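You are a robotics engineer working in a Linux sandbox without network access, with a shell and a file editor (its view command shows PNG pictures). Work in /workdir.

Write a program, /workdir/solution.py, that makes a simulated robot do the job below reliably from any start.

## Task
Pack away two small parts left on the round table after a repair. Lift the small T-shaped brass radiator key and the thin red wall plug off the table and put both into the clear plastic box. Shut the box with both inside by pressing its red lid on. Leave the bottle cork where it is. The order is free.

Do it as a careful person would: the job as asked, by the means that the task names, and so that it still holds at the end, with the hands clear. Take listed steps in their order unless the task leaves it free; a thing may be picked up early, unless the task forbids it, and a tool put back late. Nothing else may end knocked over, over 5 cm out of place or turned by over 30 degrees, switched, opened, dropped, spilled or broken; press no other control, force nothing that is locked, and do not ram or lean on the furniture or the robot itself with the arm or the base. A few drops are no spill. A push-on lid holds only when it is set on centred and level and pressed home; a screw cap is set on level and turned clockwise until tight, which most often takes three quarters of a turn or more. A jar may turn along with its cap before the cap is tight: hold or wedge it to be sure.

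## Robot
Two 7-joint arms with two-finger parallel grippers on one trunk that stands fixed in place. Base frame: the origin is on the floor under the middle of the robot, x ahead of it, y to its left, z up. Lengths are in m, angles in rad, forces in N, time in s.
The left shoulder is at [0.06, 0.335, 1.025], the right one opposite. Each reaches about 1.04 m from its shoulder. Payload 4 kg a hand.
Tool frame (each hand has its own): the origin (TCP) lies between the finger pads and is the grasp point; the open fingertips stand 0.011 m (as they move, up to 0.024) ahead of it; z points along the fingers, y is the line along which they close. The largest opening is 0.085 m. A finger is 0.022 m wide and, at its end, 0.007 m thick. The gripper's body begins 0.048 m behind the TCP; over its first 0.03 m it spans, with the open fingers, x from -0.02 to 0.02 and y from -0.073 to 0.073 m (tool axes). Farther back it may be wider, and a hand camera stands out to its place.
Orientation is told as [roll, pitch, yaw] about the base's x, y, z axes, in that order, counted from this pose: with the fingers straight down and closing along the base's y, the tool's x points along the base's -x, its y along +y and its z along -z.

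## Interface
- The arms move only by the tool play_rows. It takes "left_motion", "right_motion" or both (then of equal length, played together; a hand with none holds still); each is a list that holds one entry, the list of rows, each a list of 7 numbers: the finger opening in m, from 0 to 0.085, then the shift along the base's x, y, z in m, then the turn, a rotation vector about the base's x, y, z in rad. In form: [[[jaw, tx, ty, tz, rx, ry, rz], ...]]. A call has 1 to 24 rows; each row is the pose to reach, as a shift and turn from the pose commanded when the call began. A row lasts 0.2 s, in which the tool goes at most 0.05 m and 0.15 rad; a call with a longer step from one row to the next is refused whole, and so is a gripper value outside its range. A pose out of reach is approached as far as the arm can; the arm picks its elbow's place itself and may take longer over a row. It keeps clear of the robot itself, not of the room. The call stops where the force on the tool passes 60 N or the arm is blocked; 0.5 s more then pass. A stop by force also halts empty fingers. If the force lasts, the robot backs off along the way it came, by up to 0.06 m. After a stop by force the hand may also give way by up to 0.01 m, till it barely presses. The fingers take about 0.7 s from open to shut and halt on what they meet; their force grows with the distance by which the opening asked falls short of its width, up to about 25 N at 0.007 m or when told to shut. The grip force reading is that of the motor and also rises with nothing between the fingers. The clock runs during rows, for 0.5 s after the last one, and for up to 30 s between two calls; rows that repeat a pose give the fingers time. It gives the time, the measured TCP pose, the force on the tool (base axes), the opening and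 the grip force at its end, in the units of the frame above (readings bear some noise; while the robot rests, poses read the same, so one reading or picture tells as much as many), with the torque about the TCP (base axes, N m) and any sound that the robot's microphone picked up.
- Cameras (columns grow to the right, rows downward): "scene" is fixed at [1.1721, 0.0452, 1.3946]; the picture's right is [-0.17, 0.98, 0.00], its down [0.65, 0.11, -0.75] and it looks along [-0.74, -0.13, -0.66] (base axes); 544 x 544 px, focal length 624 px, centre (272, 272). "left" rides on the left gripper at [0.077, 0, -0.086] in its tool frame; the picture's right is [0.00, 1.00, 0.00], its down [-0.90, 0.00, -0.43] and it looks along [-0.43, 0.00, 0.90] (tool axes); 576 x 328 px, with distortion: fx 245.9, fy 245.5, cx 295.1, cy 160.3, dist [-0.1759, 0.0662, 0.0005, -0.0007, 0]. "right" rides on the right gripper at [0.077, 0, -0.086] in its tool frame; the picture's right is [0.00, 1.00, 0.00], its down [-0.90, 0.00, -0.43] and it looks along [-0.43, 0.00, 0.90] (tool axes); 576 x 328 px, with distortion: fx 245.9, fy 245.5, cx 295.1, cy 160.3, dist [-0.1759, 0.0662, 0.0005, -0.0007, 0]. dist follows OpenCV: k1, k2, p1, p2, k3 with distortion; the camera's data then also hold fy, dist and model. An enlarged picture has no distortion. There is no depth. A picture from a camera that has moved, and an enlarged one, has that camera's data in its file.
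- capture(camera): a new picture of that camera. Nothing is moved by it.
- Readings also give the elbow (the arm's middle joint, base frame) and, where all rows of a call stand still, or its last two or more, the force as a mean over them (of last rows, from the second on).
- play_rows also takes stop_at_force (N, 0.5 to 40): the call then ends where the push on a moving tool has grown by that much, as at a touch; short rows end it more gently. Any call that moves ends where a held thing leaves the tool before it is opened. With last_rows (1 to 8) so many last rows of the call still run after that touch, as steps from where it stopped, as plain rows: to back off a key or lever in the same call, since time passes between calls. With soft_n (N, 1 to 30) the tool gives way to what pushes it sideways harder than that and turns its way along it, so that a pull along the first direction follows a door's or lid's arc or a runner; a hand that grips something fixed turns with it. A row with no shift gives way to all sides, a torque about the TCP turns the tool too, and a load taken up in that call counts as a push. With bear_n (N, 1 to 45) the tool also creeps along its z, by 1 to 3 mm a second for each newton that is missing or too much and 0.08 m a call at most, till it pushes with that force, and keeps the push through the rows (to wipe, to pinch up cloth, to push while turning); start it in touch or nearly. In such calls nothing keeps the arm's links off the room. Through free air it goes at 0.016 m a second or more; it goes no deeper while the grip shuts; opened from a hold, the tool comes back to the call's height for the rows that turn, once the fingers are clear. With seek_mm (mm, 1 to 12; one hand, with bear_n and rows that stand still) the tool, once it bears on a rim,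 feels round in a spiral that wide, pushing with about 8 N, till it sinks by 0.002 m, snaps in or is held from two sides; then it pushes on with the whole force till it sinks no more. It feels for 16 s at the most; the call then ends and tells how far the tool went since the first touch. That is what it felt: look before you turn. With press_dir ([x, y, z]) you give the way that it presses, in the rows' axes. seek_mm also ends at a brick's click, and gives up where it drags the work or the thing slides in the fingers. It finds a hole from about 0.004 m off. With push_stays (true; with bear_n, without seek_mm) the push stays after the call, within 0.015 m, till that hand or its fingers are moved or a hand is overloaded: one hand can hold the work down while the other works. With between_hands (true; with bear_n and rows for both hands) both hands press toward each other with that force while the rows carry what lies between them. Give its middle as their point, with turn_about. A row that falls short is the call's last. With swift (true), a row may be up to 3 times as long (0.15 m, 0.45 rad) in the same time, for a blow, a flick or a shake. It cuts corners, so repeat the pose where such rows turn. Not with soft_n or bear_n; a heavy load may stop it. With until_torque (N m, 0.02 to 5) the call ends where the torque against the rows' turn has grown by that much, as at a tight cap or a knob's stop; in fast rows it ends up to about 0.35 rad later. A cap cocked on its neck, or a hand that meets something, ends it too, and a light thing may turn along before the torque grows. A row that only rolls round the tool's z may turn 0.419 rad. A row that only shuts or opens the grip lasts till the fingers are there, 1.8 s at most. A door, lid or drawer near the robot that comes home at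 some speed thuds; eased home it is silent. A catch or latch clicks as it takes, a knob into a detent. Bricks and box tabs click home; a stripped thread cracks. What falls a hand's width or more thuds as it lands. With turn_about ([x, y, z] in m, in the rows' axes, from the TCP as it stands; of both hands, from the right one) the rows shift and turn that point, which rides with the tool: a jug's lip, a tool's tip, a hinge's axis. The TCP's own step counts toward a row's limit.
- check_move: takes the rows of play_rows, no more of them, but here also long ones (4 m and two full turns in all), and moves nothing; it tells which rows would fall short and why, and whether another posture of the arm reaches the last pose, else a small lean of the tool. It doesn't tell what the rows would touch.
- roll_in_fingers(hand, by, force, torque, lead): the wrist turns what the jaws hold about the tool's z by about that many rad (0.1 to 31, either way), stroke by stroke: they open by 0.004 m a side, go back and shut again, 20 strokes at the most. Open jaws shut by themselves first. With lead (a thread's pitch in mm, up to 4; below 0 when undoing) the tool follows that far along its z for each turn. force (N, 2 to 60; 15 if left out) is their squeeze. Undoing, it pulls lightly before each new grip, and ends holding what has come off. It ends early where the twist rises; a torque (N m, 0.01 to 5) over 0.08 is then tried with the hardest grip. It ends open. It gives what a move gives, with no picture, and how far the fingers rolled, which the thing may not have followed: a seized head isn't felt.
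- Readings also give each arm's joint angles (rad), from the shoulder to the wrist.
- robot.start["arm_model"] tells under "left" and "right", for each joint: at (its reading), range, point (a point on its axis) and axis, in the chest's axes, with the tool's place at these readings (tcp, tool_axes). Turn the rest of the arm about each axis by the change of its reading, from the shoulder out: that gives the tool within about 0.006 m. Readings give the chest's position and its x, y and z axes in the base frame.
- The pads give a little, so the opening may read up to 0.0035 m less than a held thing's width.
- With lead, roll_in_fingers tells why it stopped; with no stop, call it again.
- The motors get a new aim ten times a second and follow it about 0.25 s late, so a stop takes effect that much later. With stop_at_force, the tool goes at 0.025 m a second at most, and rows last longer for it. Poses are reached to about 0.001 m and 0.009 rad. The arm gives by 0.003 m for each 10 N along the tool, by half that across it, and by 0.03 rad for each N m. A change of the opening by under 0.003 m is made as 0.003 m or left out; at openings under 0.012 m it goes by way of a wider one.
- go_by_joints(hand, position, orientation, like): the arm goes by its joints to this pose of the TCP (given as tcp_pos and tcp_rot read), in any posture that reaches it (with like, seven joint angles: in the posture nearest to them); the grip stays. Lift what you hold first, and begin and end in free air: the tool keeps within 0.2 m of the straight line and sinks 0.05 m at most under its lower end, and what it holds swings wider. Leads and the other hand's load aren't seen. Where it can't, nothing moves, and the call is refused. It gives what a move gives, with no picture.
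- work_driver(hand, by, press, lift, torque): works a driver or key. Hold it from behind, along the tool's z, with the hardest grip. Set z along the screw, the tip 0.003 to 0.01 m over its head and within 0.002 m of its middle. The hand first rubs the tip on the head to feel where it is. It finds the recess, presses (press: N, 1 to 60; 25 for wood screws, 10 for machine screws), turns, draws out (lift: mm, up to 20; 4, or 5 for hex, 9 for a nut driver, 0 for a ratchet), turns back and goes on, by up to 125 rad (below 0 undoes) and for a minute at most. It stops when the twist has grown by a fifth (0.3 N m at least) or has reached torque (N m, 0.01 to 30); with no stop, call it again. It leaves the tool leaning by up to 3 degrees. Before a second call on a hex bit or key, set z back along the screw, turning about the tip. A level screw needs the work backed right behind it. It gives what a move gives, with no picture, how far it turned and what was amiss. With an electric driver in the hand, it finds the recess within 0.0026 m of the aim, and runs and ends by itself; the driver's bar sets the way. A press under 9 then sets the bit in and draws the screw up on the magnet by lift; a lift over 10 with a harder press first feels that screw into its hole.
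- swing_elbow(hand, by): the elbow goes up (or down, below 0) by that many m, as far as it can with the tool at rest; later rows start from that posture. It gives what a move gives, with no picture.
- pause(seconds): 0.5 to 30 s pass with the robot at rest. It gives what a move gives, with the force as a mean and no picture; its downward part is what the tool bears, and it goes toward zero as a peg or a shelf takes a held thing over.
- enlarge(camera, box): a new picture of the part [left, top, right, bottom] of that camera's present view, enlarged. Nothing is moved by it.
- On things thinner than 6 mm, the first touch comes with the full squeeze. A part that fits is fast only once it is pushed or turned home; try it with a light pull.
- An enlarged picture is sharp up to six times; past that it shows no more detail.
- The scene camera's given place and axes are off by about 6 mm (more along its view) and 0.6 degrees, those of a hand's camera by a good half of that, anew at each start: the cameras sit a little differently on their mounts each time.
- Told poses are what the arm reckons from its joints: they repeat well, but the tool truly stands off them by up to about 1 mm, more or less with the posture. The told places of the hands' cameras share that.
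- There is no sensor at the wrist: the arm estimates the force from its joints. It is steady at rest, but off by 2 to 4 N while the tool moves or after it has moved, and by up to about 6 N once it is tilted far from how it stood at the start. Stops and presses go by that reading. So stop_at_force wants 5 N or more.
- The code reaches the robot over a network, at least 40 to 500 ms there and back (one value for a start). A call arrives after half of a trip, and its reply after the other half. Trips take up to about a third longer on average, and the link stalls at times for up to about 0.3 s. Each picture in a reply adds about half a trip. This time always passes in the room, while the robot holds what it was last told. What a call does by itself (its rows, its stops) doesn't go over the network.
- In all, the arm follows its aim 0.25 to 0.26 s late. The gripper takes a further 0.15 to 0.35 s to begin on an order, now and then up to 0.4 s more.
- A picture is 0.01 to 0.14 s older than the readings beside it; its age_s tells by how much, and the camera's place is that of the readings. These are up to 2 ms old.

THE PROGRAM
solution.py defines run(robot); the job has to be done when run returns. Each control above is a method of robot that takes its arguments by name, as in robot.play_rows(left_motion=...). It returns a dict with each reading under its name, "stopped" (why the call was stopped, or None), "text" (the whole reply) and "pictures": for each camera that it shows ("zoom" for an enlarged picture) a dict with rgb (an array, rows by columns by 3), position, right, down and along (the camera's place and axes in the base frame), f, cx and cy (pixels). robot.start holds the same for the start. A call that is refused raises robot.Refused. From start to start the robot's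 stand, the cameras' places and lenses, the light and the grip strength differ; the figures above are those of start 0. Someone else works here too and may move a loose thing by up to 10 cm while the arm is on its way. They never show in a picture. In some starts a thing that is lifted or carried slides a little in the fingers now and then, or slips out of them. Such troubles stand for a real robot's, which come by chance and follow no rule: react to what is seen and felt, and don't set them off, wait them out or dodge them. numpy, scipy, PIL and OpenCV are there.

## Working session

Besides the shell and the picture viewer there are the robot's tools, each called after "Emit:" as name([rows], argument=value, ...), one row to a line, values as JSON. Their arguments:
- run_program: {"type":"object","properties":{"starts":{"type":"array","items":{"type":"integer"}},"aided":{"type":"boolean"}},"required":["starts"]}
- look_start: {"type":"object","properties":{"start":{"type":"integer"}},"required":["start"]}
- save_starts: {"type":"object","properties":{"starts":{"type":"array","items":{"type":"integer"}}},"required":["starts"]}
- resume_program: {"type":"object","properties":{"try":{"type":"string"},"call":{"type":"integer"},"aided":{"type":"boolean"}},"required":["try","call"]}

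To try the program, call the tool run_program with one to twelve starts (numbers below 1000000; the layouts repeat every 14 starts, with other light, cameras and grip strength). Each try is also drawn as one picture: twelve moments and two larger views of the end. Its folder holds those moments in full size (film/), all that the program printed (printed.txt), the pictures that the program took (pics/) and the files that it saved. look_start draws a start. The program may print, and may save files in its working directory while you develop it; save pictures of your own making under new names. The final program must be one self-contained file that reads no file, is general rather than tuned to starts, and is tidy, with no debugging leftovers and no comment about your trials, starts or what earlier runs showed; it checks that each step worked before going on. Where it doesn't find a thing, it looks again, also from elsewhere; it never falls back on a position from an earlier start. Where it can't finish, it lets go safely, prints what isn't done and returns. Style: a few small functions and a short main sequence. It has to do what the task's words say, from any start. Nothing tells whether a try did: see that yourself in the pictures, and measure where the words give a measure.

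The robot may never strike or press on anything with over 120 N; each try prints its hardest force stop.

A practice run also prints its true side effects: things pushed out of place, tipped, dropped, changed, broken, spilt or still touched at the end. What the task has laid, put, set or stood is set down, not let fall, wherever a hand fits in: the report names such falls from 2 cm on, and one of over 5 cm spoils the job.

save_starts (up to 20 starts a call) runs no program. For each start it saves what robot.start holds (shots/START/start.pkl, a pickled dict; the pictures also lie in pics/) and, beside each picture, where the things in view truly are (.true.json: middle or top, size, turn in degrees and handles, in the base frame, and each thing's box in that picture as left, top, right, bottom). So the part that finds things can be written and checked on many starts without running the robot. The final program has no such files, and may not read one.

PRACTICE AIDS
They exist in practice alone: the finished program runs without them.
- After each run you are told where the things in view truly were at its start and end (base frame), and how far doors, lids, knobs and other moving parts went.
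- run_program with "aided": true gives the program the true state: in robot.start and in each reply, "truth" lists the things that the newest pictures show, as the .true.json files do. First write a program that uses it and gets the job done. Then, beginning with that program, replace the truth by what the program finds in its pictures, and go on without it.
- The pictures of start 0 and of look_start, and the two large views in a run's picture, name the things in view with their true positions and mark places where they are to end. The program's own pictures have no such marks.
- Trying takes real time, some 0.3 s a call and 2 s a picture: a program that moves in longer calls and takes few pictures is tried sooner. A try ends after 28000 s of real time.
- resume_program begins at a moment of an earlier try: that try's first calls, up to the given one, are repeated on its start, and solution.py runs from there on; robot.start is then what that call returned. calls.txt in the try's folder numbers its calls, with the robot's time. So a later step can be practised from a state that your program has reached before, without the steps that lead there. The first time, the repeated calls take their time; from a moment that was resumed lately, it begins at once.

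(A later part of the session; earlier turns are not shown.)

View /tmp/m0.png

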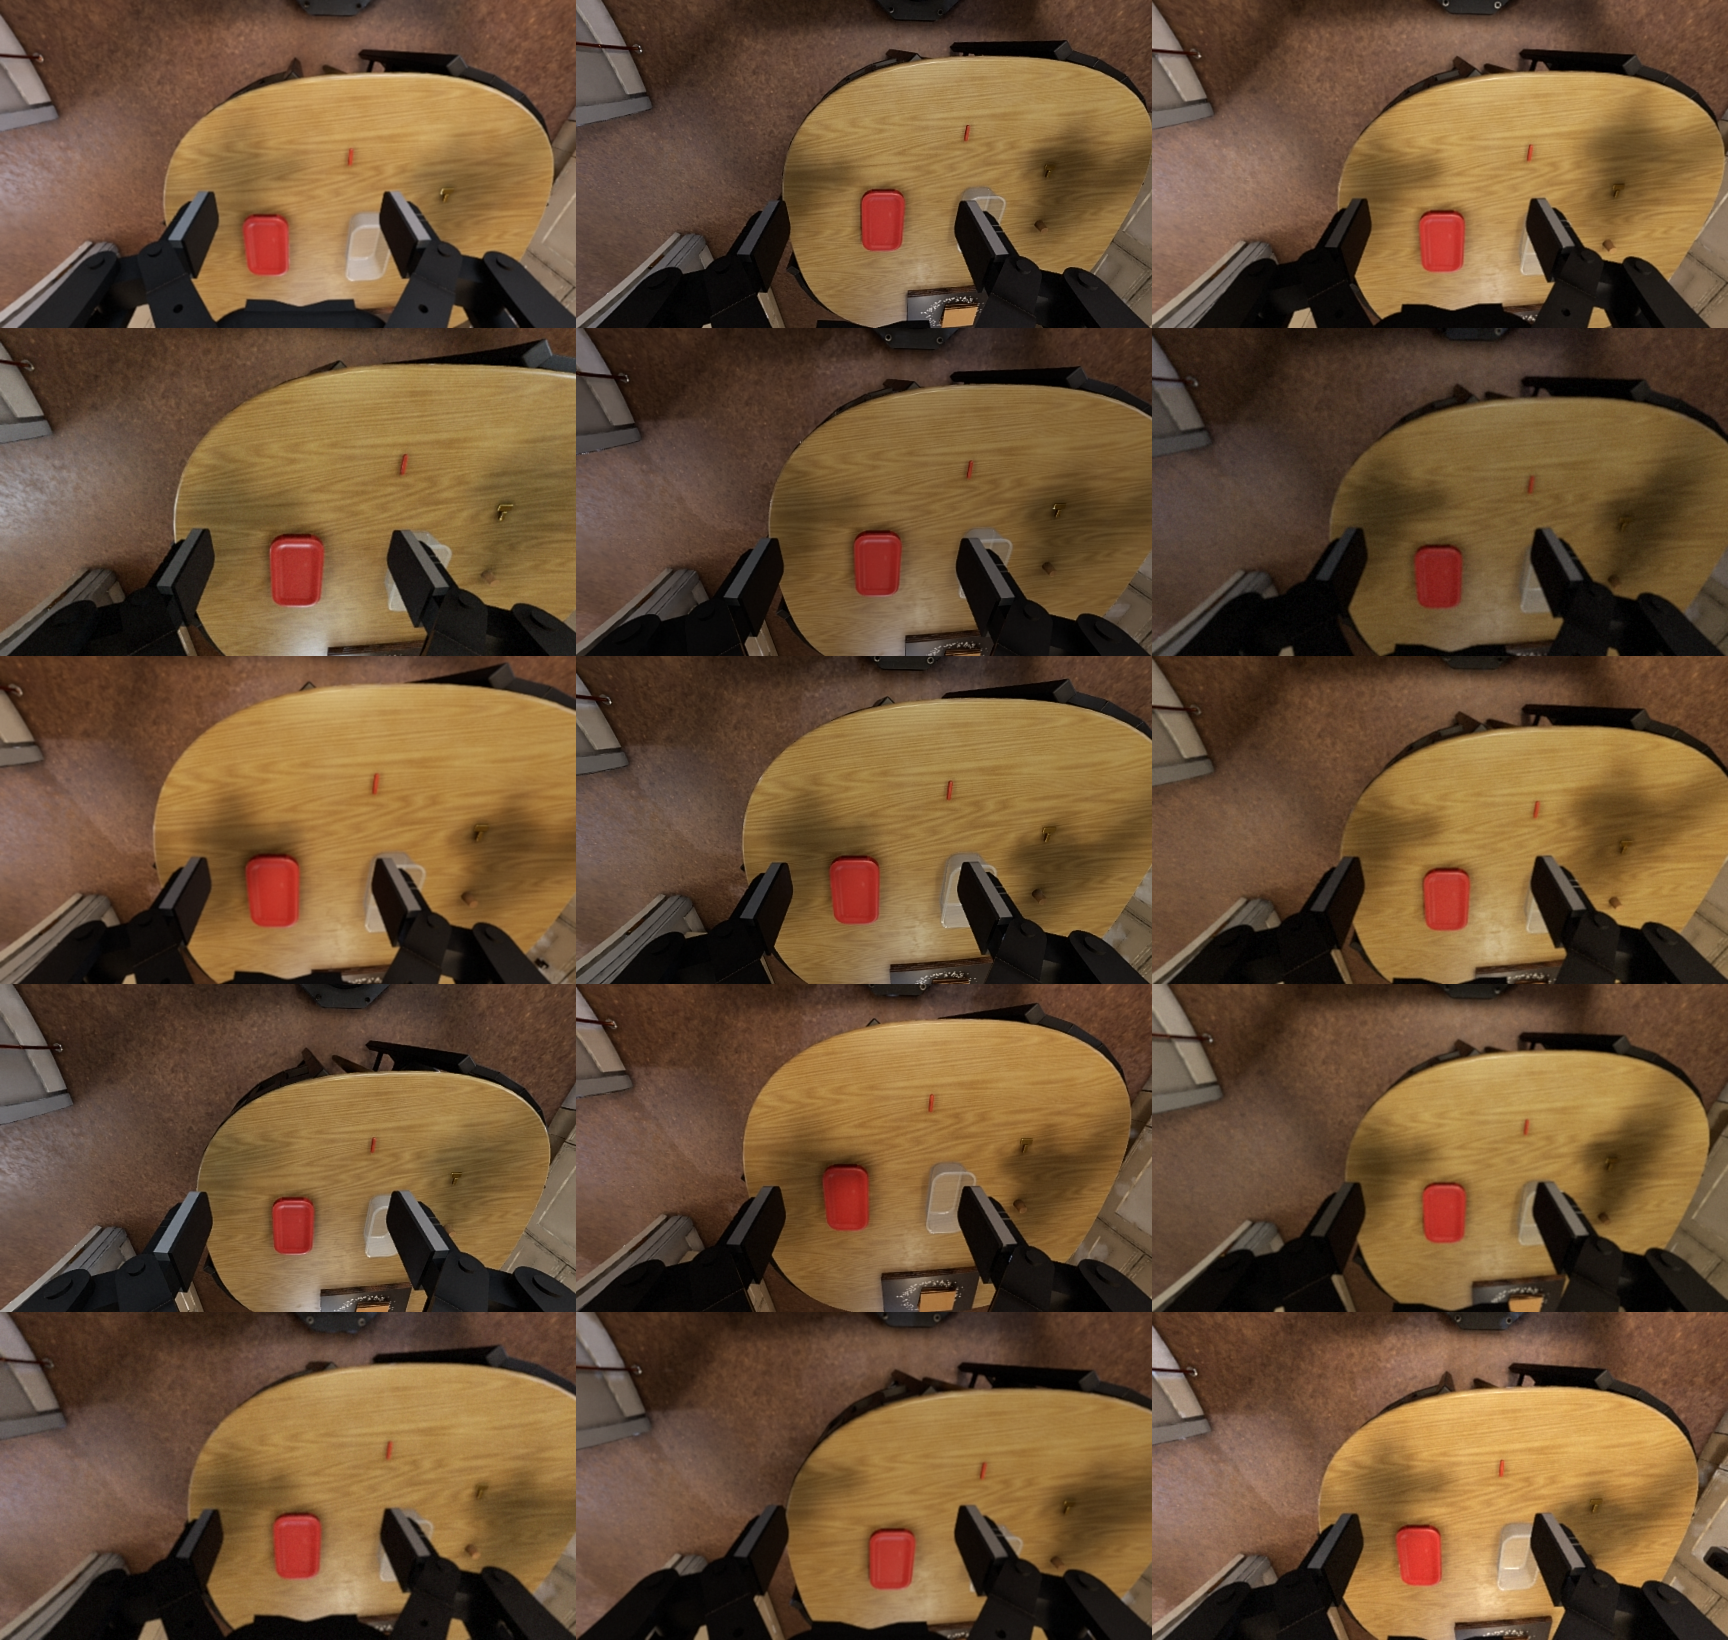

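```bash
mkdir -p /workdir/dev && cd /workdir && python3 -c "
import json
for c in ['scene','left','right']:
  for t in json.load(open(f'shots/6/pics/000_{c}.true.json'))['things']: print(c,t)
"
cat > dev/xlib.py <<'EOF'
import numpy as np, cv2, pickle
from scipy.spatial.transform import Rotation as Rot
R0=np.diag([-1.,1,-1])
def ori(r=0,p=0,y=0): return Rot.from_euler('xyz',[r,p,y]).as_matrix()@R0
class X:
    def __init__(s,robot):
        s.r=robot; s.s=dict(robot.start); s.jaw={h:min(0.085,s.s[h+'_gripper_width']) for h in('left','right')}; s.n=0
    def pos(s,h): return np.array(s.s[h+'_tcp_pos'])
    def rot(s,h): return ori(*s.s[h+'_tcp_rot'])
    def rows(s,h,p,R,jaw,n):
        d=np.zeros(3) if p is None else np.array(p)-s.pos(h)
        w=np.zeros(3) if R is None else Rot.from_matrix(R@s.rot(h).T).as_rotvec()
        return [[jaw,*map(float,d*k/n),*map(float,w*k/n)] for k in range(1,n+1)]
    def move(s,goals,step=0.04,n=None,hold=0,**kw):
        N=1
        for h,(p,R,jaw) in goals.items():
            if jaw is not None: s.jaw[h]=jaw
            r=s.rows(h,p,R,0,1)[0]
            N=max(N,int(np.ceil(np.linalg.norm(r[1:4])/step)),int(np.ceil(np.linalg.norm(r[4:])/0.14)))
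        N=n or N
        a={}
        for h,(p,R,jaw) in goals.items():
            r=s.rows(h,p,R,s.jaw[h],N); a[h+'_motion']=[r+[r[-1]]*hold]
        o=s.r.play_rows(**a,**kw); s.s.update(o); s.rep(goals); return o
    def go(s,h,p=None,R=None,jaw=None,**kw): return s.move({h:(p,R,jaw)},**kw)
    def rep(s,hs):
        for h in hs: print(s.s['time_s'],h,s.s[h+'_tcp_pos'],s.s[h+'_tcp_rot'],'F',s.s[h+'_ft_force'],'T',s.s[h+'_wrist_torque'],'w',s.s[h+'_gripper_width'],s.s[h+'_gripper_force'],s.s['stopped'])
        extra=[l for l in s.s['text'].split('\n') if not l.startswith(('left_','right_','time_s','chest'))]
        if extra: print('   ',extra)
    def save(s,name,o):
        pickle.dump(o,open(name+'.pkl','wb'))
    def cap(s,c,name):
        o=s.r.capture(camera=c); s.save(name,o); return o['pictures'][c]
    def zoom(s,c,box,name):
        o=s.r.enlarge(camera=c,box=[int(round(b)) for b in box]); s.save(name,o); return o['pictures']['zoom']
def proj(c,P):
    P=np.atleast_2d(P)-c['position']; z=P@c['along']; x=P@c['right']/z; y=P@c['down']/z
    if 'dist' in c:
        k1,k2,p1,p2,k3=c['dist']; r=x*x+y*y; g=1+k1*r+k2*r*r+k3*r**3
        x,y=x*g+2*p1*x*y+p2*(r+2*x*x),y*g+p1*(r+2*y*y)+2*p2*x*y
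    return np.c_[c['cx']+c['f']*x,c['cy']+c.get('fy',c['f'])*y]
def around(c,P,half):
    u=proj(c,P)[0]; return [u[0]-half,u[1]-half,u[0]+half,u[1]+half]
EOF
cat > dev/e1.py <<'EOF'
def run(robot):
    x=X(robot)
    lid=np.array([0.769,-0.22,0.763]); box=np.array([0.75,-0.002,0.78])
    sc=robot.start['pictures']['scene']
    x.zoom('scene',around(sc,lid,80),'sc_lid')
    x.zoom('scene',around(sc,box,80),'sc_box')
    o=x.go('right',[0.76,-0.22,0.86],ori())
    print(o['text'],o.keys(),o['pictures'].keys())
    c=x.cap('right','r_lid_top')
    x.zoom('right',[150,20,450,320],'r_lid_top_z')
    # side view: fingers pointing to +x and down
    x.go('right',[0.62,-0.22,0.85],ori(0,-0.5,0))
    c=x.cap('right','r_lid_a')
    x.go('right',[0.62,-0.22,0.83],ori(0,-0.9,0))
    c=x.cap('right','r_lid_b')
    x.zoom('right',around(c,lid-[0.06,0,0],70),'r_lid_b_z')
    x.go('right',[0.70,-0.30,0.9],ori(0,0,0))
    x.go('right',[0.76,-0.34,0.82],ori(0,-0.8,1.57))
    c=x.cap('right','r_lid_c')
    x.zoom('right',around(c,lid,120),'r_lid_c_z')
    x.go('right',[0.74,-0.2,0.95],ori(0,0,0))
    x.go('right',[0.75,0,0.90],ori(0,0,0))
    c=x.cap('right','r_box')
    x.zoom('right',[150,20,450,320],'r_box_z')
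EOF
cat dev/xlib.py dev/e1.py > solution.py
```

```text
scene {'name': 'radiator key', 'centre': [0.64, 0.168, 0.754], 'size': [0.033, 0.028, 0.008], 'yaw': 0.0, 'tilt': 0, 'foot_top_z': [0.75, 0.758], 'box': [352, 266, 377, 281]}
scene {'name': 'food box', 'centre': [0.75, -0.002, 0.78], 'size': [0.162, 0.09, 0.061], 'yaw': 0.0, 'tilt': 0, 'foot_top_z': [0.75, 0.811], 'box': [316, 310, 462, 426]}
scene {'name': 'wall plug', 'centre': [0.55, -0.052, 0.753], 'size': [0.035, 0.007, 0.007], 'yaw': 0.0, 'tilt': 0, 'foot_top_z': [0.75, 0.757], 'box': [214, 336, 237, 350]}
scene {'name': 'lid', 'centre': [0.769, -0.22, 0.763], 'size': [0.17, 0.098, 0.017], 'yaw': 0.0, 'tilt': 3, 'foot_top_z': [0.75, 0.777], 'box': [217, 461, 394, 544]}
scene {'name': 'cork', 'centre': [0.8, 0.198, 0.764], 'size': [0.024, 0.024, 0.028], 'yaw': 0.0, 'tilt': 0, 'foot_top_z': [0.75, 0.778], 'box': [471, 287, 491, 313]}
left {'name': 'radiator key', 'centre': [0.64, 0.168, 0.754], 'size': [0.033, 0.028, 0.008], 'yaw': 0.0, 'tilt': 0, 'foot_top_z': [0.75, 0.758], 'box': [271, 171, 288, 189]}
left {'name': 'food box', 'centre': [0.75, -0.002, 0.78], 'size': [0.162, 0.09, 0.061], 'yaw': 0.0, 'tilt': 0, 'foot_top_z': [0.75, 0.811], 'box': [152, 197, 218, 279]}
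left {'name': 'wall plug', 'centre': [0.55, -0.052, 0.753], 'size': [0.035, 0.007, 0.007], 'yaw': 0.0, 'tilt': 0, 'foot_top_z': [0.75, 0.757], 'box': [141, 121, 150, 142]}
left {'name': 'lid', 'centre': [0.769, -0.22, 0.763], 'size': [0.17, 0.098, 0.017], 'yaw': 0.0, 'tilt': 3, 'foot_top_z': [0.75, 0.777], 'box': [62, 196, 130, 267]}
left {'name': 'cork', 'centre': [0.8, 0.198, 0.764], 'size': [0.024, 0.024, 0.028], 'yaw': 0.0, 'tilt': 0, 'foot_top_z': [0.75, 0.778], 'box': [290, 242, 302, 261]}
right {'name': 'radiator key', 'centre': [0.64, 0.168, 0.754], 'size': [0.033, 0.028, 0.008], 'yaw': 0.0, 'tilt': 0, 'foot_top_z': [0.75, 0.758], 'box': [473, 168, 488, 185]}
right {'name': 'food box', 'centre': [0.75, -0.002, 0.78], 'size': [0.162, 0.09, 0.061], 'yaw': 0.0, 'tilt': 0, 'foot_top_z': [0.75, 0.811], 'box': [362, 194, 427, 277]}
right {'name': 'wall plug', 'centre': [0.55, -0.052, 0.753], 'size': [0.035, 0.007, 0.007], 'yaw': 0.0, 'tilt': 0, 'foot_top_z': [0.75, 0.757], 'box': [372, 117, 380, 138]}
right {'name': 'lid', 'centre': [0.769, -0.22, 0.763], 'size': [0.17, 0.098, 0.017], 'yaw': 0.0, 'tilt': 3, 'foot_top_z': [0.75, 0.777], 'box': [246, 197, 300, 272]}
right {'name': 'cork', 'centre': [0.8, 0.198, 0.764], 'size': [0.024, 0.024, 0.028], 'yaw': 0.0, 'tilt': 0, 'foot_top_z': [0.75, 0.778], 'box': [460, 235, 479, 252]}
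```

Emit:
run_program(starts=[0], aided=true)

```text
start 0: the program ran to its end; ended at 24 s after 18 calls; force stops 0; side effects: none; picture: runs/002_start0/film.png
truly, at the start (base frame, m): radiator key middle [0.64, 0.168, 0.754], turned 0.0 degrees; food box middle [0.75, -0.002, 0.78], turned 0.0 degrees; wall plug middle [0.55, -0.052, 0.753], turned 0.0 degrees
truly, at the end (base frame, m): radiator key middle [0.64, 0.168, 0.754], turned 0.0 degrees; food box middle [0.75, -0.002, 0.78], turned 0.0 degrees; wall plug middle [0.55, -0.052, 0.753], turned 0.0 degrees; lid middle [0.769, -0.22, 0.763], turned 0.0 degrees; dining table middle [0.85, -0.002, 0.375], turned 3.0 degrees; cork middle [0.8, 0.198, 0.764], turned 0.0 degrees
 0.1479, 1.1062]
left_tcp_rot: [0.0, 0.0, 0.0]
left_ft_force: [0.0, -0.3, -0.6]
left_wrist_torque: [-0.01, 0.05, -0.03]
left_gripper_width: 0.0852
left_gripper_force: 0.3
left_joint angles: [0.005, 0.305, -0.63, 1.361, 0.18, 1.531, 2.52]
left_elbow: [0.183, 0.336, 1.427]
right_tcp_pos: [0.76, -0.2196, 0.8599]
right_tcp_rot: [0.002, 0.0, 0.0]
right_ft_force: [1.0, -0.3, -0.1]
right_wrist_torque: [-0.03, 0.2, -0.03]
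right_gripper_width: 0.0852
right_gripper_force: 0.1
right_joint angles: [0.08, 1.25, -0.524, 0.349, 0.492, 1.588, 2.889]
right_elbow: [0.4573, -0.3041, 1.1611]
right joints allow a turn about the tool's z of: [6.109, -0.175]
chest position: [0.0, -0.0, 1.0248]
chest axes: [[1.0, 0.0, 0.0], [0.0, 1.0, 0.0], [0.0, 0.0, 1.0]] dict_keys(['stopped', 'text', 'time_s', 'left_tcp_pos', 'left_tcp_rot', 'left_ft_force', 'left_wrist_torque', 'left_gripper_width', 'left_gripper_force', 'left_joint angles', 'left_elbow', 'right_tcp_pos', 'right_tcp_rot', 'right_ft_force', 'right_wrist_torque', 'right_gripper_width', 'right_gripper_force', 'right_joint angles', 'right_elbow', "right joints allow a turn about the tool's z of", 'chest position', 'chest axes', 'truth', 'pictures']) dict_keys([])
5.8 right [0.6195, -0.2202, 0.8503] [0.003, -0.501, -0.003] F [1.9, 0.4, 3.4] T [-0.1, 0.51, -0.1] w 0.0852 0.0 None
    ["right joints allow a turn about the tool's z of: [6.283, -1.222]"]
9.0 right [0.6205, -0.2213, 0.8289] [-0.005, -0.9, 0.005] F [1.1, 1.0, 1.1] T [-0.02, 0.14, -0.33] w 0.0852 0.0 None
    ["right joints allow a turn about the tool's z of: [6.283, -2.443]"]
13.6 right [0.6997, -0.2988, 0.9016] [-0.004, 0.002, -0.004] F [1.5, 0.1, 0.9] T [-0.12, 0.2, -0.09] w 0.0852 0.0 None
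    ["right joints allow a turn about the tool's z of: [3.491, -2.967]"]
17.5 right [0.7589, -0.3399, 0.8202] [-0.005, -0.797, 1.573] F [2.5, -0.1, 1.8] T [-0.24, 0.12, 0.1] w 0.0852 0.1 None
    ["right joints allow a turn about the tool's z of: [0.0, 0.0]"]
22.2 right [0.7411, -0.2001, 0.9486] [0.005, -0.001, 0.004] F [0.5, -0.1, 0.8] T [-0.02, 0.01, 0.1] w 0.0852 0.1 None
    ["right joints allow a turn about the tool's z of: [2.967, -3.142]"]
24.0 right [0.742, -0.1562, 0.9379] [0.004, -0.011, 0.002] F [0.4, 0.6, 1.8] T [-0.14, -0.11, -0.06] w 0.0852 0.2 None
    ['right hand out of reach, approached as far as the arm can: row 2 (row 2: joint 4 at its end (1 is at the shoulder); short by 0.023 m and 0.0 rad)', "right joints allow a turn about the tool's z of: [2.793, -3.142]"]
```

```bash
cd /workdir; ls runs/002_start0 runs/002_start0/*/; cat runs/002_start0/calls.txt; cat > dev/mont.py <<'EOF'
import sys,pickle,numpy as np
from PIL import Image
def load(f):
    if f.endswith('.pkl'):
        o=pickle.load(open(f,'rb')); p=o['pictures'] if 'pictures' in o else {'x':o}
        return Image.fromarray(list(p.values())[0]['rgb'])
    return Image.open(f).convert('RGB')
out=sys.argv[1]; cols=int(sys.argv[2]); sc=float(sys.argv[3]); ims=[load(f) for f in sys.argv[4:]]
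ims=[i.resize((int(i.width*sc),int(i.height*sc)),Image.LANCZOS) for i in ims]
w=max(i.width for i in ims); h=max(i.height for i in ims)
M=Image.new('RGB',(w*cols,h*((len(ims)+cols-1)//cols)))
for n,i in enumerate(ims): M.paste(i,(w*(n%cols),h*(n//cols)))
M.save(out); print(M.size,[i.size for i in ims])
EOF
cd runs/002_start0; python3 ../../dev/mont.py /tmp/m0.png 2 1 sc_lid.pkl r_lid_top_z.pkl r_lid_b_z.pkl r_lid_c_z.pkl;  python3 ../../dev/mont.py /tmp/m1.png 2 1 sc_box.pkl r_box_z.pkl r_lid_top.pkl r_lid_c.pkl
```

```text
runs/002_start0:
calls.txt
film
film.png
pics
printed.txt
r_box.pkl
r_box_z.pkl
r_lid_a.pkl
r_lid_b.pkl
r_lid_b_z.pkl
r_lid_c.pkl
r_lid_c_z.pkl
r_lid_top.pkl
r_lid_top_z.pkl
sc_box.pkl
sc_lid.pkl
solution.py

runs/002_start0/film/:
00_0s.png
01_0s.png
02_6s.png
03_6s.png
04_6s.png
05_14s.png
06_14s.png
07_22s.png
08_22s.png
09_22s.png
10_24s.png
11_24s.png

runs/002_start0/pics/:
000_left.json
000_left.png
000_right.json
000_right.png
000_scene.json
000_scene.png
001_zoom.json
001_zoom.png
002_zoom.json
002_zoom.png
004_right.json
004_right.png
005_zoom.json
005_zoom.png
008_right.json
008_right.png
010_right.json
010_right.png
011_zoom.json
011_zoom.png
015_right.json
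015_right.png
016_zoom.json
016_zoom.png
020_right.json
020_right.png
021_zoom.json
021_zoom.png
1 0.1 s enlarge
2 0.2 s enlarge
3 3.0 s play_rows
4 3.1 s capture
5 3.2 s enlarge
6 5.8 s play_rows
7 5.9 s capture
8 9.0 s play_rows
9 9.1 s capture
10 9.2 s enlarge
11 13.6 s play_rows
12 17.5 s play_rows
13 17.6 s capture
14 17.8 s enlarge
15 22.2 s play_rows
16 24.0 s play_rows
17 24.1 s capture
18 24.2 s enlarge
(1152, 1088) [(544, 544), (576, 326), (576, 326), (576, 326)]
(1152, 1088) [(544, 544), (576, 326), (576, 328), (576, 328)]
```

View /tmp/m0.png

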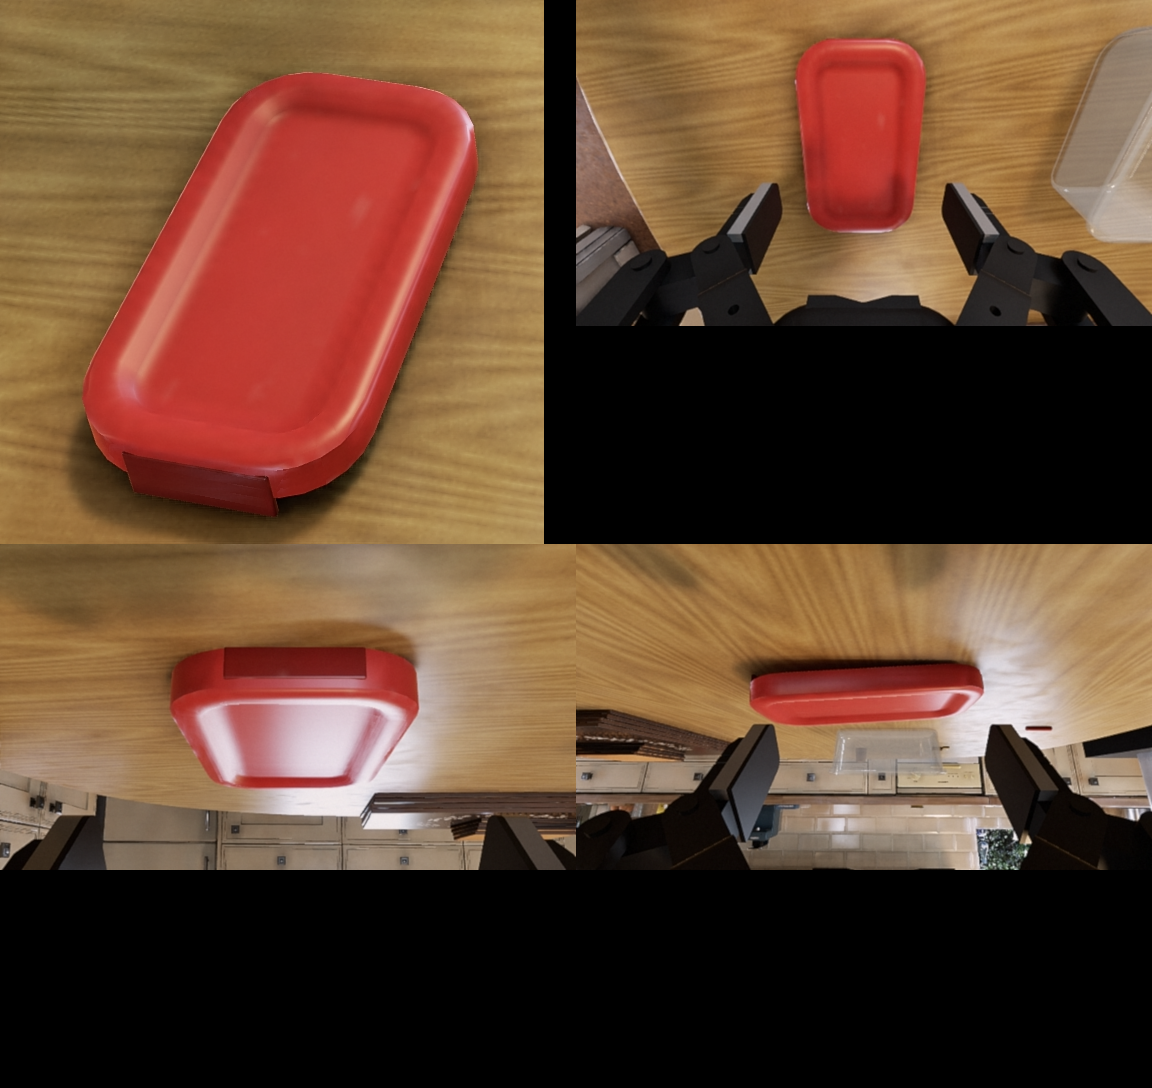

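View /tmp/m1.png

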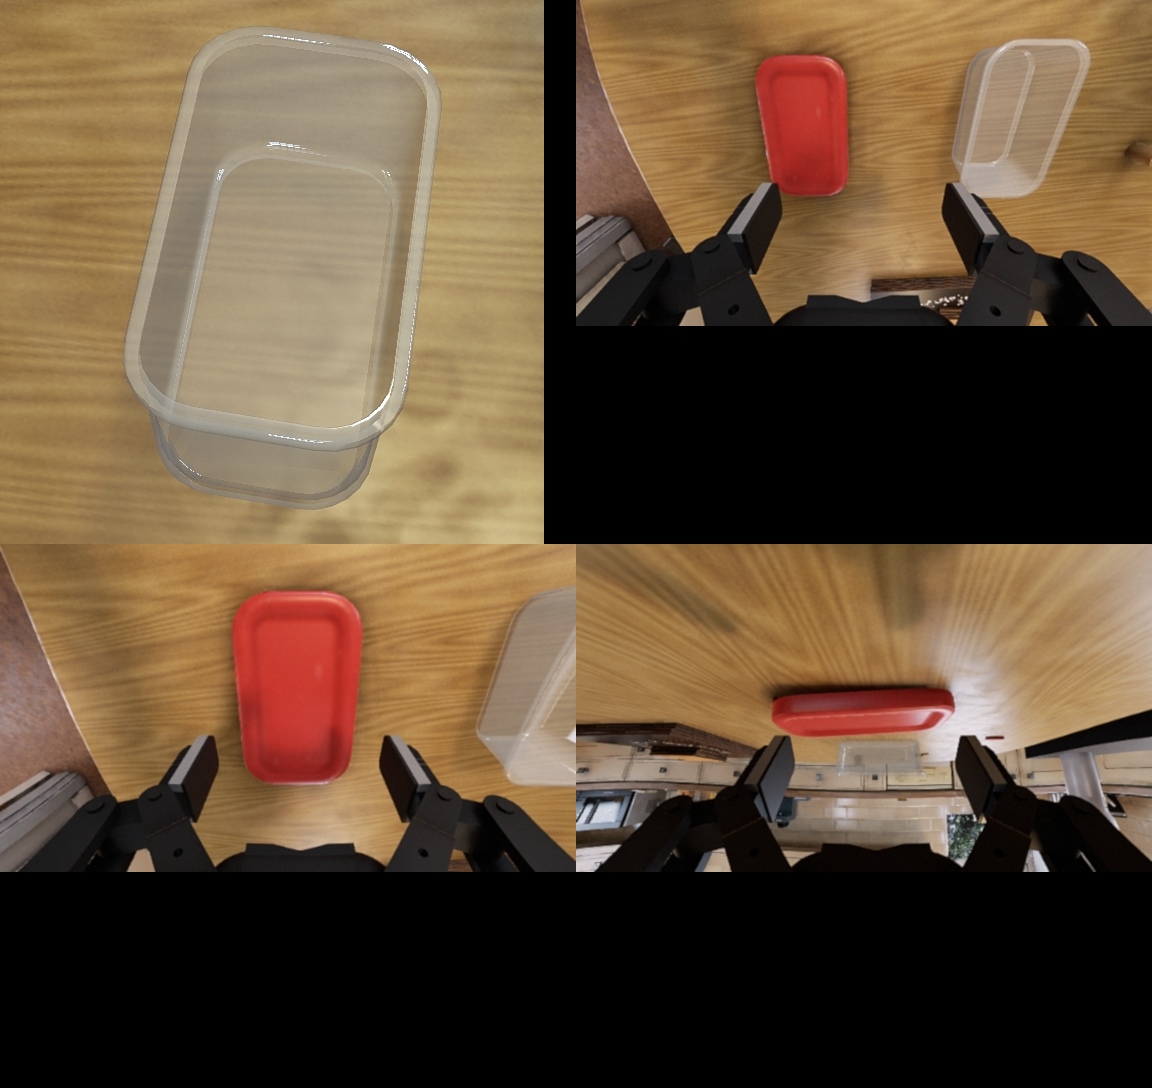

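```bash
cd /workdir; cat > dev/e2.py <<'EOF'
def run(robot):
    x=X(robot)
    lid=np.array([0.719,-0.17,0.763]); box=np.array([0.70,0.048,0.78])
    x.go('right',[0.66,-0.25,0.92],ori(0,0,0))
    x.go('right',[0.72,-0.27,0.815],ori(0,-0.75,1.57))
    c=x.cap('right','r_lid_c')
    x.zoom('right',around(c,lid+[0.075,-0.03,0],30),'far')
    x.zoom('right',around(c,lid+[-0.075,-0.03,0],30),'near')
    x.zoom('right',around(c,box,40),'boxside')
    x.go('right',[0.72,-0.17,0.86],ori(0,0,0),jaw=0)
    x.cap('right','closed')
    for dx,dy in [(0,-0.085),(0,0),(0,-0.02),(0,-0.028),(0,-0.036),(0,-0.044),(-0.06,0),(0.05,0)]:
        x.go('right',[lid[0]+dx,lid[1]+dy,0.81 if dy>-0.08 else 0.79],ori())
        x.go('right',[lid[0]+dx,lid[1]+dy,0.765],ori(),step=0.002,stop_at_force=6)
        print('PROBE',dx,dy,x.pos('right'),x.s['right_ft_force'],[ (t['centre'],t['tilt']) for t in x.s.get('truth',[]) if t['name']=='lid'])
        x.go('right',[lid[0]+dx,lid[1]+dy,0.81],ori())
    x.cap('right','end')
EOF
cat dev/xlib.py dev/e2.py > solution.py
```

```text
(no output)
```

Emit:
run_program(starts=[1], aided=true)

```text
start 1: the program ran to its end; ended at 53 s after 33 calls; force stops 0; side effects: none; picture: runs/003_start1/film.png
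truly, at the start (base frame, m): radiator key middle [0.59, 0.218, 0.754], turned 0.0 degrees; food box middle [0.7, 0.048, 0.78], turned 0.0 degrees; wall plug middle [0.5, -0.002, 0.753], turned 0.0 degrees
truly, at the end (base frame, m): radiator key middle [0.59, 0.218, 0.754], turned 0.0 degrees; food box middle [0.7, 0.048, 0.78], turned 0.0 degrees; wall plug middle [0.5, -0.002, 0.753], turned 0.0 degrees; lid middle [0.718, -0.169, 0.763], turned 1.0 degrees; dining table middle [0.8, 0.048, 0.375], turned 3.0 degrees; cork-backed place mat middle [1.1, 0.065, 0.752], turned 3.0 degrees; cork-backed place mat middle [1.102, 0.065, 0.762], turned 5.0 degrees; cork-backed place mat middle [1.101, 0.066, 0.757], turned 4.0 degrees; cork-backed place mat middle [1.103, 0.066, 0.767], turned 5.0 degrees; cork middle [0.75, 0.248, 0.764], turned 0.0 degrees; coaster middle [1.103, 0.085, 0.781], turned 2.0 degrees; coaster middle [1.103, 0.085, 0.772], turned -2.0 degrees; coaster middle [1.105, 0.085, 0.786], turned 4.0 degrees; coaster middle [1.105, 0.085, 0.777], turned 0.0 degrees; dining chair middle [0.587, -0.205, 0.361], turned -43.0 degrees
 far along as the tool got
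    ["right joints allow a turn about the tool's z of: [5.411, -0.524]", "stopped in row 12 (right hand): the force on the tool changed by as much as was asked; the commanded pose now lies on the row's line, as far along as the tool got"]
PROBE 0 -0.044 [ 0.7195 -0.2141  0.7949] [-0.1, 0.1, 2.7] [([0.719, -0.168, 0.766], 7)]
40.6 right [0.7182, -0.2136, 0.81] [-0.002, 0.002, 0.004] F [0.1, -0.1, -0.1] T [0.01, 0.05, 0.01] w 0.0 25.3 None
    ["right joints allow a turn about the tool's z of: [5.585, -0.524]"]
41.9 right [0.6592, -0.1695, 0.8101] [0.007, -0.002, 0.003] F [0.6, 0.4, 0.0] T [-0.01, 0.14, -0.01] w 0.0 26.1 None
    ["right joints allow a turn about the tool's z of: [5.236, -0.698]"]
45.3 right [0.6585, -0.1698, 0.7892] [-0.002, 0.002, -0.007] F [-0.7, -1.2, 3.1] T [0.08, -0.06, 0.07] w 0.0 22.0 stopped in row 13 (right hand): the force on the tool changed by as much as was asked; the commanded pose now lies on the row's line, as far along as the tool got
    ["right joints allow a turn about the tool's z of: [5.236, -0.698]", "stopped in row 13 (right hand): the force on the tool changed by as much as was asked; the commanded pose now lies on the row's line, as far along as the tool got"]
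PROBE -0.06 0 [ 0.6585 -0.1698  0.7892] [-0.7, -1.2, 3.1] [([0.718, -0.168, 0.763], 3)]
46.3 right [0.6594, -0.1704, 0.8097] [0.007, 0.0, 0.002] F [0.3, -0.4, -0.2] T [0.07, 0.06, 0.0] w 0.0 25.4 None
    ["right joints allow a turn about the tool's z of: [5.236, -0.698]"]
48.2 right [0.7685, -0.1694, 0.8103] [-0.004, -0.005, 0.002] F [-0.8, 2.0, 1.1] T [-0.31, -0.14, -0.02] w 0.0 25.9 None
    ["right joints allow a turn about the tool's z of: [5.76, -0.175]"]
51.1 right [0.7696, -0.1698, 0.7958] [-0.004, -0.005, 0.0] F [0.2, -0.1, 3.6] T [-0.01, -0.02, 0.12] w 0.0 22.2 stopped in row 10 (right hand): the force on the tool changed by as much as was asked; the commanded pose now lies on the row's line, as far along as the tool got
    ["right joints allow a turn about the tool's z of: [5.76, -0.175]", "stopped in row 10 (right hand): the force on the tool changed by as much as was asked; the commanded pose now lies on the row's line, as far along as the tool got"]
PROBE 0.05 0 [ 0.7696 -0.1698  0.7958] [0.2, -0.1, 3.6] [([0.718, -0.169, 0.763], 3)]
52.1 right [0.7683, -0.1699, 0.8087] [0.0, 0.003, 0.002] F [0.2, -0.1, 1.0] T [0.14, -0.03, 0.03] w 0.0 25.4 None
    ["right joints allow a turn about the tool's z of: [5.934, -0.175]"]
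```

```bash
cd /workdir/runs/003_start1; grep PROBE printed.txt; python3 ../../dev/mont.py /tmp/m0.png 2 1.3 far.pkl near.pkl boxside.pkl closed.pkl; python3 -c "
import pickle
for t in pickle.load(open('end.pkl','rb'))['truth']: print(t)"
```

```text
PROBE 0 -0.085 [ 0.7188 -0.2559  0.774 ] [0.5, 1.2, 3.8] [([0.719, -0.17, 0.763], 3)]
PROBE 0 0 [ 0.7196 -0.1694  0.7929] [1.0, -0.4, 4.4] [([0.719, -0.17, 0.763], 3)]
PROBE 0 -0.02 [ 0.7195 -0.1898  0.7928] [0.1, 0.2, 2.7] [([0.72, -0.17, 0.763], 3)]
PROBE 0 -0.028 [ 0.7194 -0.1983  0.7928] [1.1, 1.0, 2.8] [([0.72, -0.17, 0.763], 3)]
PROBE 0 -0.036 [ 0.7183 -0.2064  0.7954] [1.2, 0.5, 3.1] [([0.719, -0.17, 0.765], 5)]
PROBE 0 -0.044 [ 0.7195 -0.2141  0.7949] [-0.1, 0.1, 2.7] [([0.719, -0.168, 0.766], 7)]
PROBE -0.06 0 [ 0.6585 -0.1698  0.7892] [-0.7, -1.2, 3.1] [([0.718, -0.168, 0.763], 3)]
PROBE 0.05 0 [ 0.7696 -0.1698  0.7958] [0.2, -0.1, 3.6] [([0.718, -0.169, 0.763], 3)]
(1496, 852) [(748, 423), (748, 423), (748, 423), (748, 426)]
{'name': 'radiator key', 'centre': [0.59, 0.218, 0.754], 'size': [0.033, 0.028, 0.008], 'yaw': 0.0, 'tilt': 0, 'foot_top_z': [0.75, 0.758]}
{'name': 'food box', 'centre': [0.7, 0.048, 0.78], 'size': [0.162, 0.09, 0.061], 'yaw': 0.0, 'tilt': 0, 'foot_top_z': [0.75, 0.811]}
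{'name': 'wall plug', 'centre': [0.5, -0.002, 0.753], 'size': [0.035, 0.007, 0.007], 'yaw': 0.0, 'tilt': 0, 'foot_top_z': [0.75, 0.757]}
{'name': 'lid', 'centre': [0.718, -0.169, 0.763], 'size': [0.17, 0.098, 0.017], 'yaw': 1.0, 'tilt': 3, 'foot_top_z': [0.75, 0.777]}
{'name': 'dining table', 'centre': [0.8, 0.048, 0.375], 'size': [0.904, 0.916, 0.75], 'yaw': 3.0, 'tilt': 0, 'foot_top_z': [0.0, 0.75]}
{'name': 'cork-backed place mat', 'centre': [1.1, 0.065, 0.752], 'size': [0.215, 0.29, 0.005], 'yaw': 3.0, 'tilt': 0, 'foot_top_z': [0.75, 0.755]}
{'name': 'cork-backed place mat', 'centre': [1.102, 0.065, 0.762], 'size': [0.215, 0.29, 0.005], 'yaw': 5.0, 'tilt': 0, 'foot_top_z': [0.76, 0.765]}
{'name': 'cork-backed place mat', 'centre': [1.101, 0.066, 0.757], 'size': [0.215, 0.29, 0.005], 'yaw': 4.0, 'tilt': 0, 'foot_top_z': [0.755, 0.76]}
{'name': 'cork-backed place mat', 'centre': [1.103, 0.066, 0.767], 'size': [0.215, 0.29, 0.005], 'yaw': 5.0, 'tilt': 0, 'foot_top_z': [0.765, 0.77]}
{'name': 'cork', 'centre': [0.75, 0.248, 0.764], 'size': [0.024, 0.024, 0.028], 'yaw': 0.0, 'tilt': 0, 'foot_top_z': [0.75, 0.778]}
{'name': 'coaster', 'centre': [1.103, 0.085, 0.781], 'size': [0.105, 0.105, 0.004], 'yaw': 2.0, 'tilt': 0, 'foot_top_z': [0.779, 0.783]}
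{'name': 'coaster', 'centre': [1.103, 0.085, 0.772], 'size': [0.105, 0.105, 0.004], 'yaw': -2.0, 'tilt': 0, 'foot_top_z': [0.77, 0.774]}
{'name': 'coaster', 'centre': [1.105, 0.085, 0.786], 'size': [0.105, 0.105, 0.004], 'yaw': 4.0, 'tilt': 0, 'foot_top_z': [0.783, 0.788]}
{'name': 'coaster', 'centre': [1.105, 0.085, 0.777], 'size': [0.105, 0.105, 0.004], 'yaw': 0.0, 'tilt': 0, 'foot_top_z': [0.774, 0.779]}
{'name': 'dining chair', 'centre': [0.587, -0.205, 0.361], 'size': [0.478, 0.343, 0.722], 'yaw': -43.0, 'tilt': 0, 'foot_top_z': [0.0, 0.722]}
```

View /tmp/m0.png

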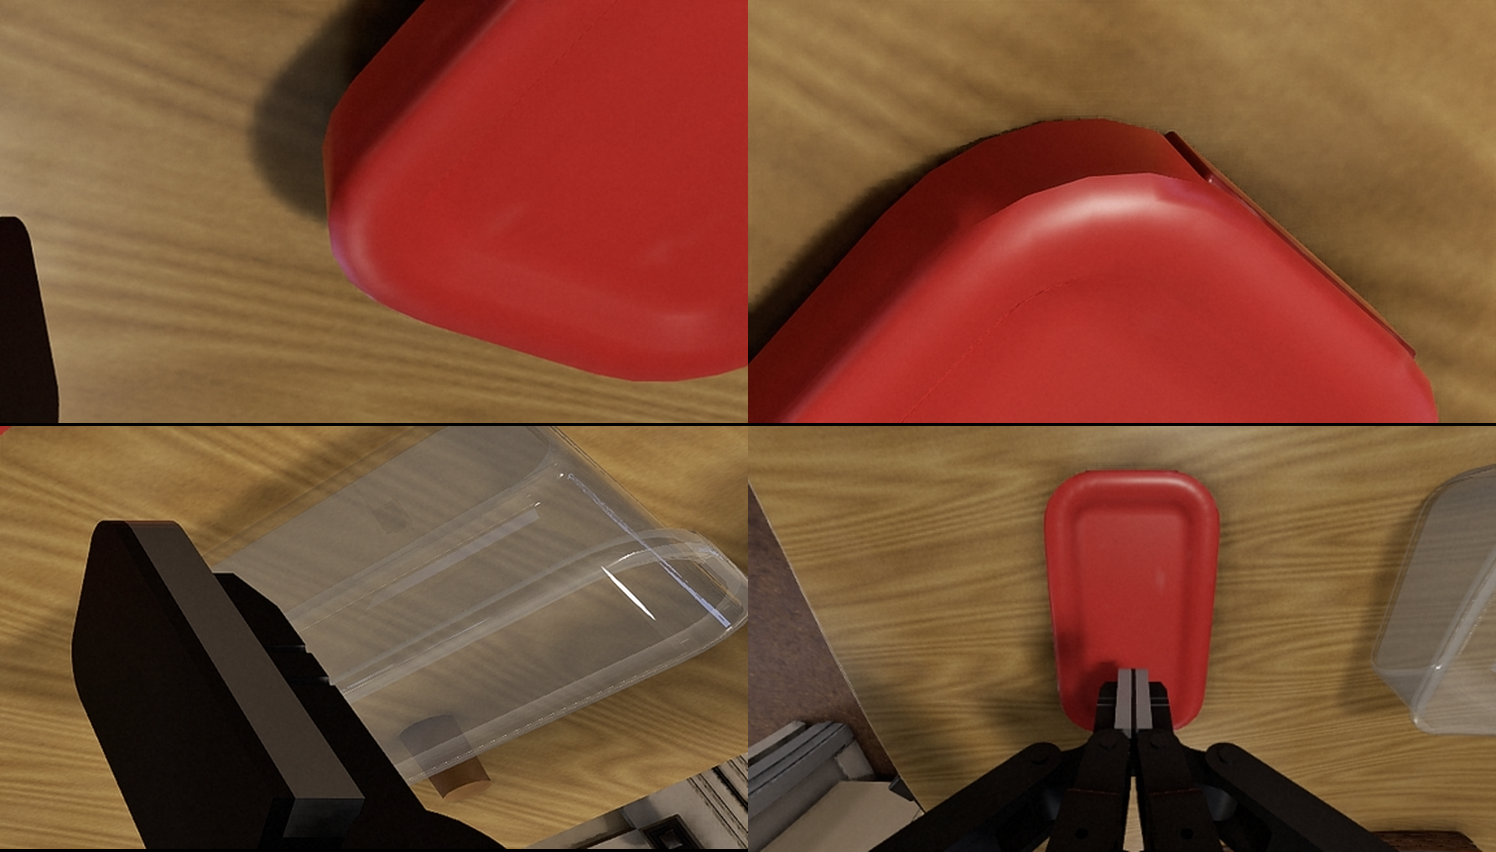

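```bash
cd /workdir; sed -i "s/        if extra: print('   ',extra)/        extra=[e for e in extra if 'allow a turn' not in e and 'changed by as much' not in e]\n        if extra: print('   ',extra)/; s/,s.s\['stopped'\])/,(s.s['stopped'] or '')[:60])/" dev/xlib.py
cat >> dev/xlib.py <<'EOF'
def tr(x,name='lid',cam='scene'):
    o=x.r.capture(camera=cam)
    t=[t for t in o.get('truth',[]) if t['name']==name]
    print('   TRUTH',t)
    return t[0] if t else None
EOF
cat > dev/e3.py <<'EOF'
def run(robot):
    x=X(robot)
    lid=np.array([0.719,-0.17,0.763]); box=np.array([0.70,0.048,0.78])
    R=ori(0,-0.057,0)
    x.go('right',[lid[0],lid[1]-0.041,0.81],R,jaw=0.028)
    x.go('right',[lid[0],lid[1]-0.041,0.80],R)
    x.go('right',[lid[0],lid[1]-0.041,0.785],R,step=0.001,stop_at_force=5)
    x.go('right',None,None,jaw=0,hold=2)
    tr(x,cam='right')
    x.go('right',x.pos('right')+[0,0,0.03],R,step=0.005)
    tr(x,cam='right')
    x.go('right',[0.62,-0.1,0.95],R,step=0.02)
    tr(x,cam='right')
    x.cap('scene','sc')
    x.go('left',[0.55,0.16,0.90],ori(0,0,-0.7))
    x.go('left',[0.6,0.10,0.93],Rot.from_euler('x',-1.45).as_matrix()@ori(0,0,-1.57))
    x.cap('left','l1')
EOF
cat dev/xlib.py dev/e3.py > solution.py
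```

```text
(no output)
```

Emit:
run_program(starts=[1], aided=true)

```text
start 1: the program ran to its end; ended at 22 s after 13 calls; force stops 0; side effects: food box/cap is still touched; picture: runs/004_start1/film.png
truly, at the start (base frame, m): radiator key middle [0.59, 0.218, 0.754], turned 0.0 degrees; food box middle [0.7, 0.048, 0.78], turned 0.0 degrees; wall plug middle [0.5, -0.002, 0.753], turned 0.0 degrees
truly, at the end (base frame, m): radiator key middle [0.59, 0.218, 0.754], turned 0.0 degrees; food box middle [0.7, 0.048, 0.78], turned 0.0 degrees; wall plug middle [0.5, -0.002, 0.753], turned 0.0 degrees; lid middle [0.62, -0.058, 0.921], turned 0.0 degrees; cork middle [0.75, 0.248, 0.764], turned 0.0 degrees; dining table middle [0.8, 0.048, 0.375], turned 3.0 degrees
3.0 right [0.7187, -0.211, 0.8099] [0.0, -0.056, -0.003] F [-0.5, -2.0, 3.0] T [0.4, -0.15, 0.07] w 0.0275 0.0 
4.0 right [0.7187, -0.2113, 0.8006] [0.0, -0.061, 0.005] F [-0.5, 1.0, 1.2] T [-0.21, -0.06, -0.01] w 0.0275 0.1 
7.7 right [0.7202, -0.2112, 0.7917] [0.002, -0.056, -0.002] F [-0.3, -0.6, 3.1] T [0.04, -0.09, 0.06] w 0.0275 0.0 stopped in row 14 (right hand): the force on the tool change
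9.5 right [0.7191, -0.2116, 0.7921] [0.004, -0.058, -0.002] F [-0.3, -1.5, 3.9] T [0.3, 0.11, -0.03] w 0.0119 31.8 
   TRUTH [{'name': 'lid', 'centre': [0.719, -0.169, 0.764], 'size': [0.17, 0.098, 0.017], 'yaw': 0.0, 'tilt': 3, 'foot_top_z': [0.75, 0.778]}]
12.0 right [0.7188, -0.2106, 0.822] [-0.007, -0.054, 0.0] F [-0.4, 0.7, -0.2] T [-0.14, -0.09, -0.01] w 0.0119 32.3 
   TRUTH [{'name': 'lid', 'centre': [0.719, -0.169, 0.793], 'size': [0.17, 0.098, 0.017], 'yaw': 0.0, 'tilt': 3, 'foot_top_z': [0.78, 0.806]}]
15.1 right [0.6203, -0.1006, 0.9489] [0.004, -0.052, 0.0] F [0.3, 0.1, 1.1] T [0.04, 0.04, -0.01] w 0.0119 31.8 
   TRUTH [{'name': 'lid', 'centre': [0.62, -0.058, 0.921], 'size': [0.17, 0.098, 0.017], 'yaw': 0.0, 'tilt': 3, 'foot_top_z': [0.907, 0.934]}]
18.2 left [0.5498, 0.1594, 0.8997] [-0.002, 0.0, -0.698] F [-1.0, -1.4, 0.4] T [0.1, -0.14, 0.07] w 0.0853 0.2 
21.0 left [0.5751, 0.1303, 0.9156] [-0.218, -0.711, -0.986] F [0.3, 0.5, 0.3] T [-0.11, -0.08, -0.04] w 0.0853 0.0 
    ['left hand out of reach, approached as far as the arm can: row 7 (row 7: joint 7 at its end (1 is at the shoulder); short by 0.007 m and 0.14 rad)']
```

```bash
cd /workdir/runs/004_start1; python3 ../../dev/mont.py /tmp/m0.png 2 1.3 sc.pkl l1.pkl
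```

```text
(1496, 707) [(707, 707), (748, 426)]
```

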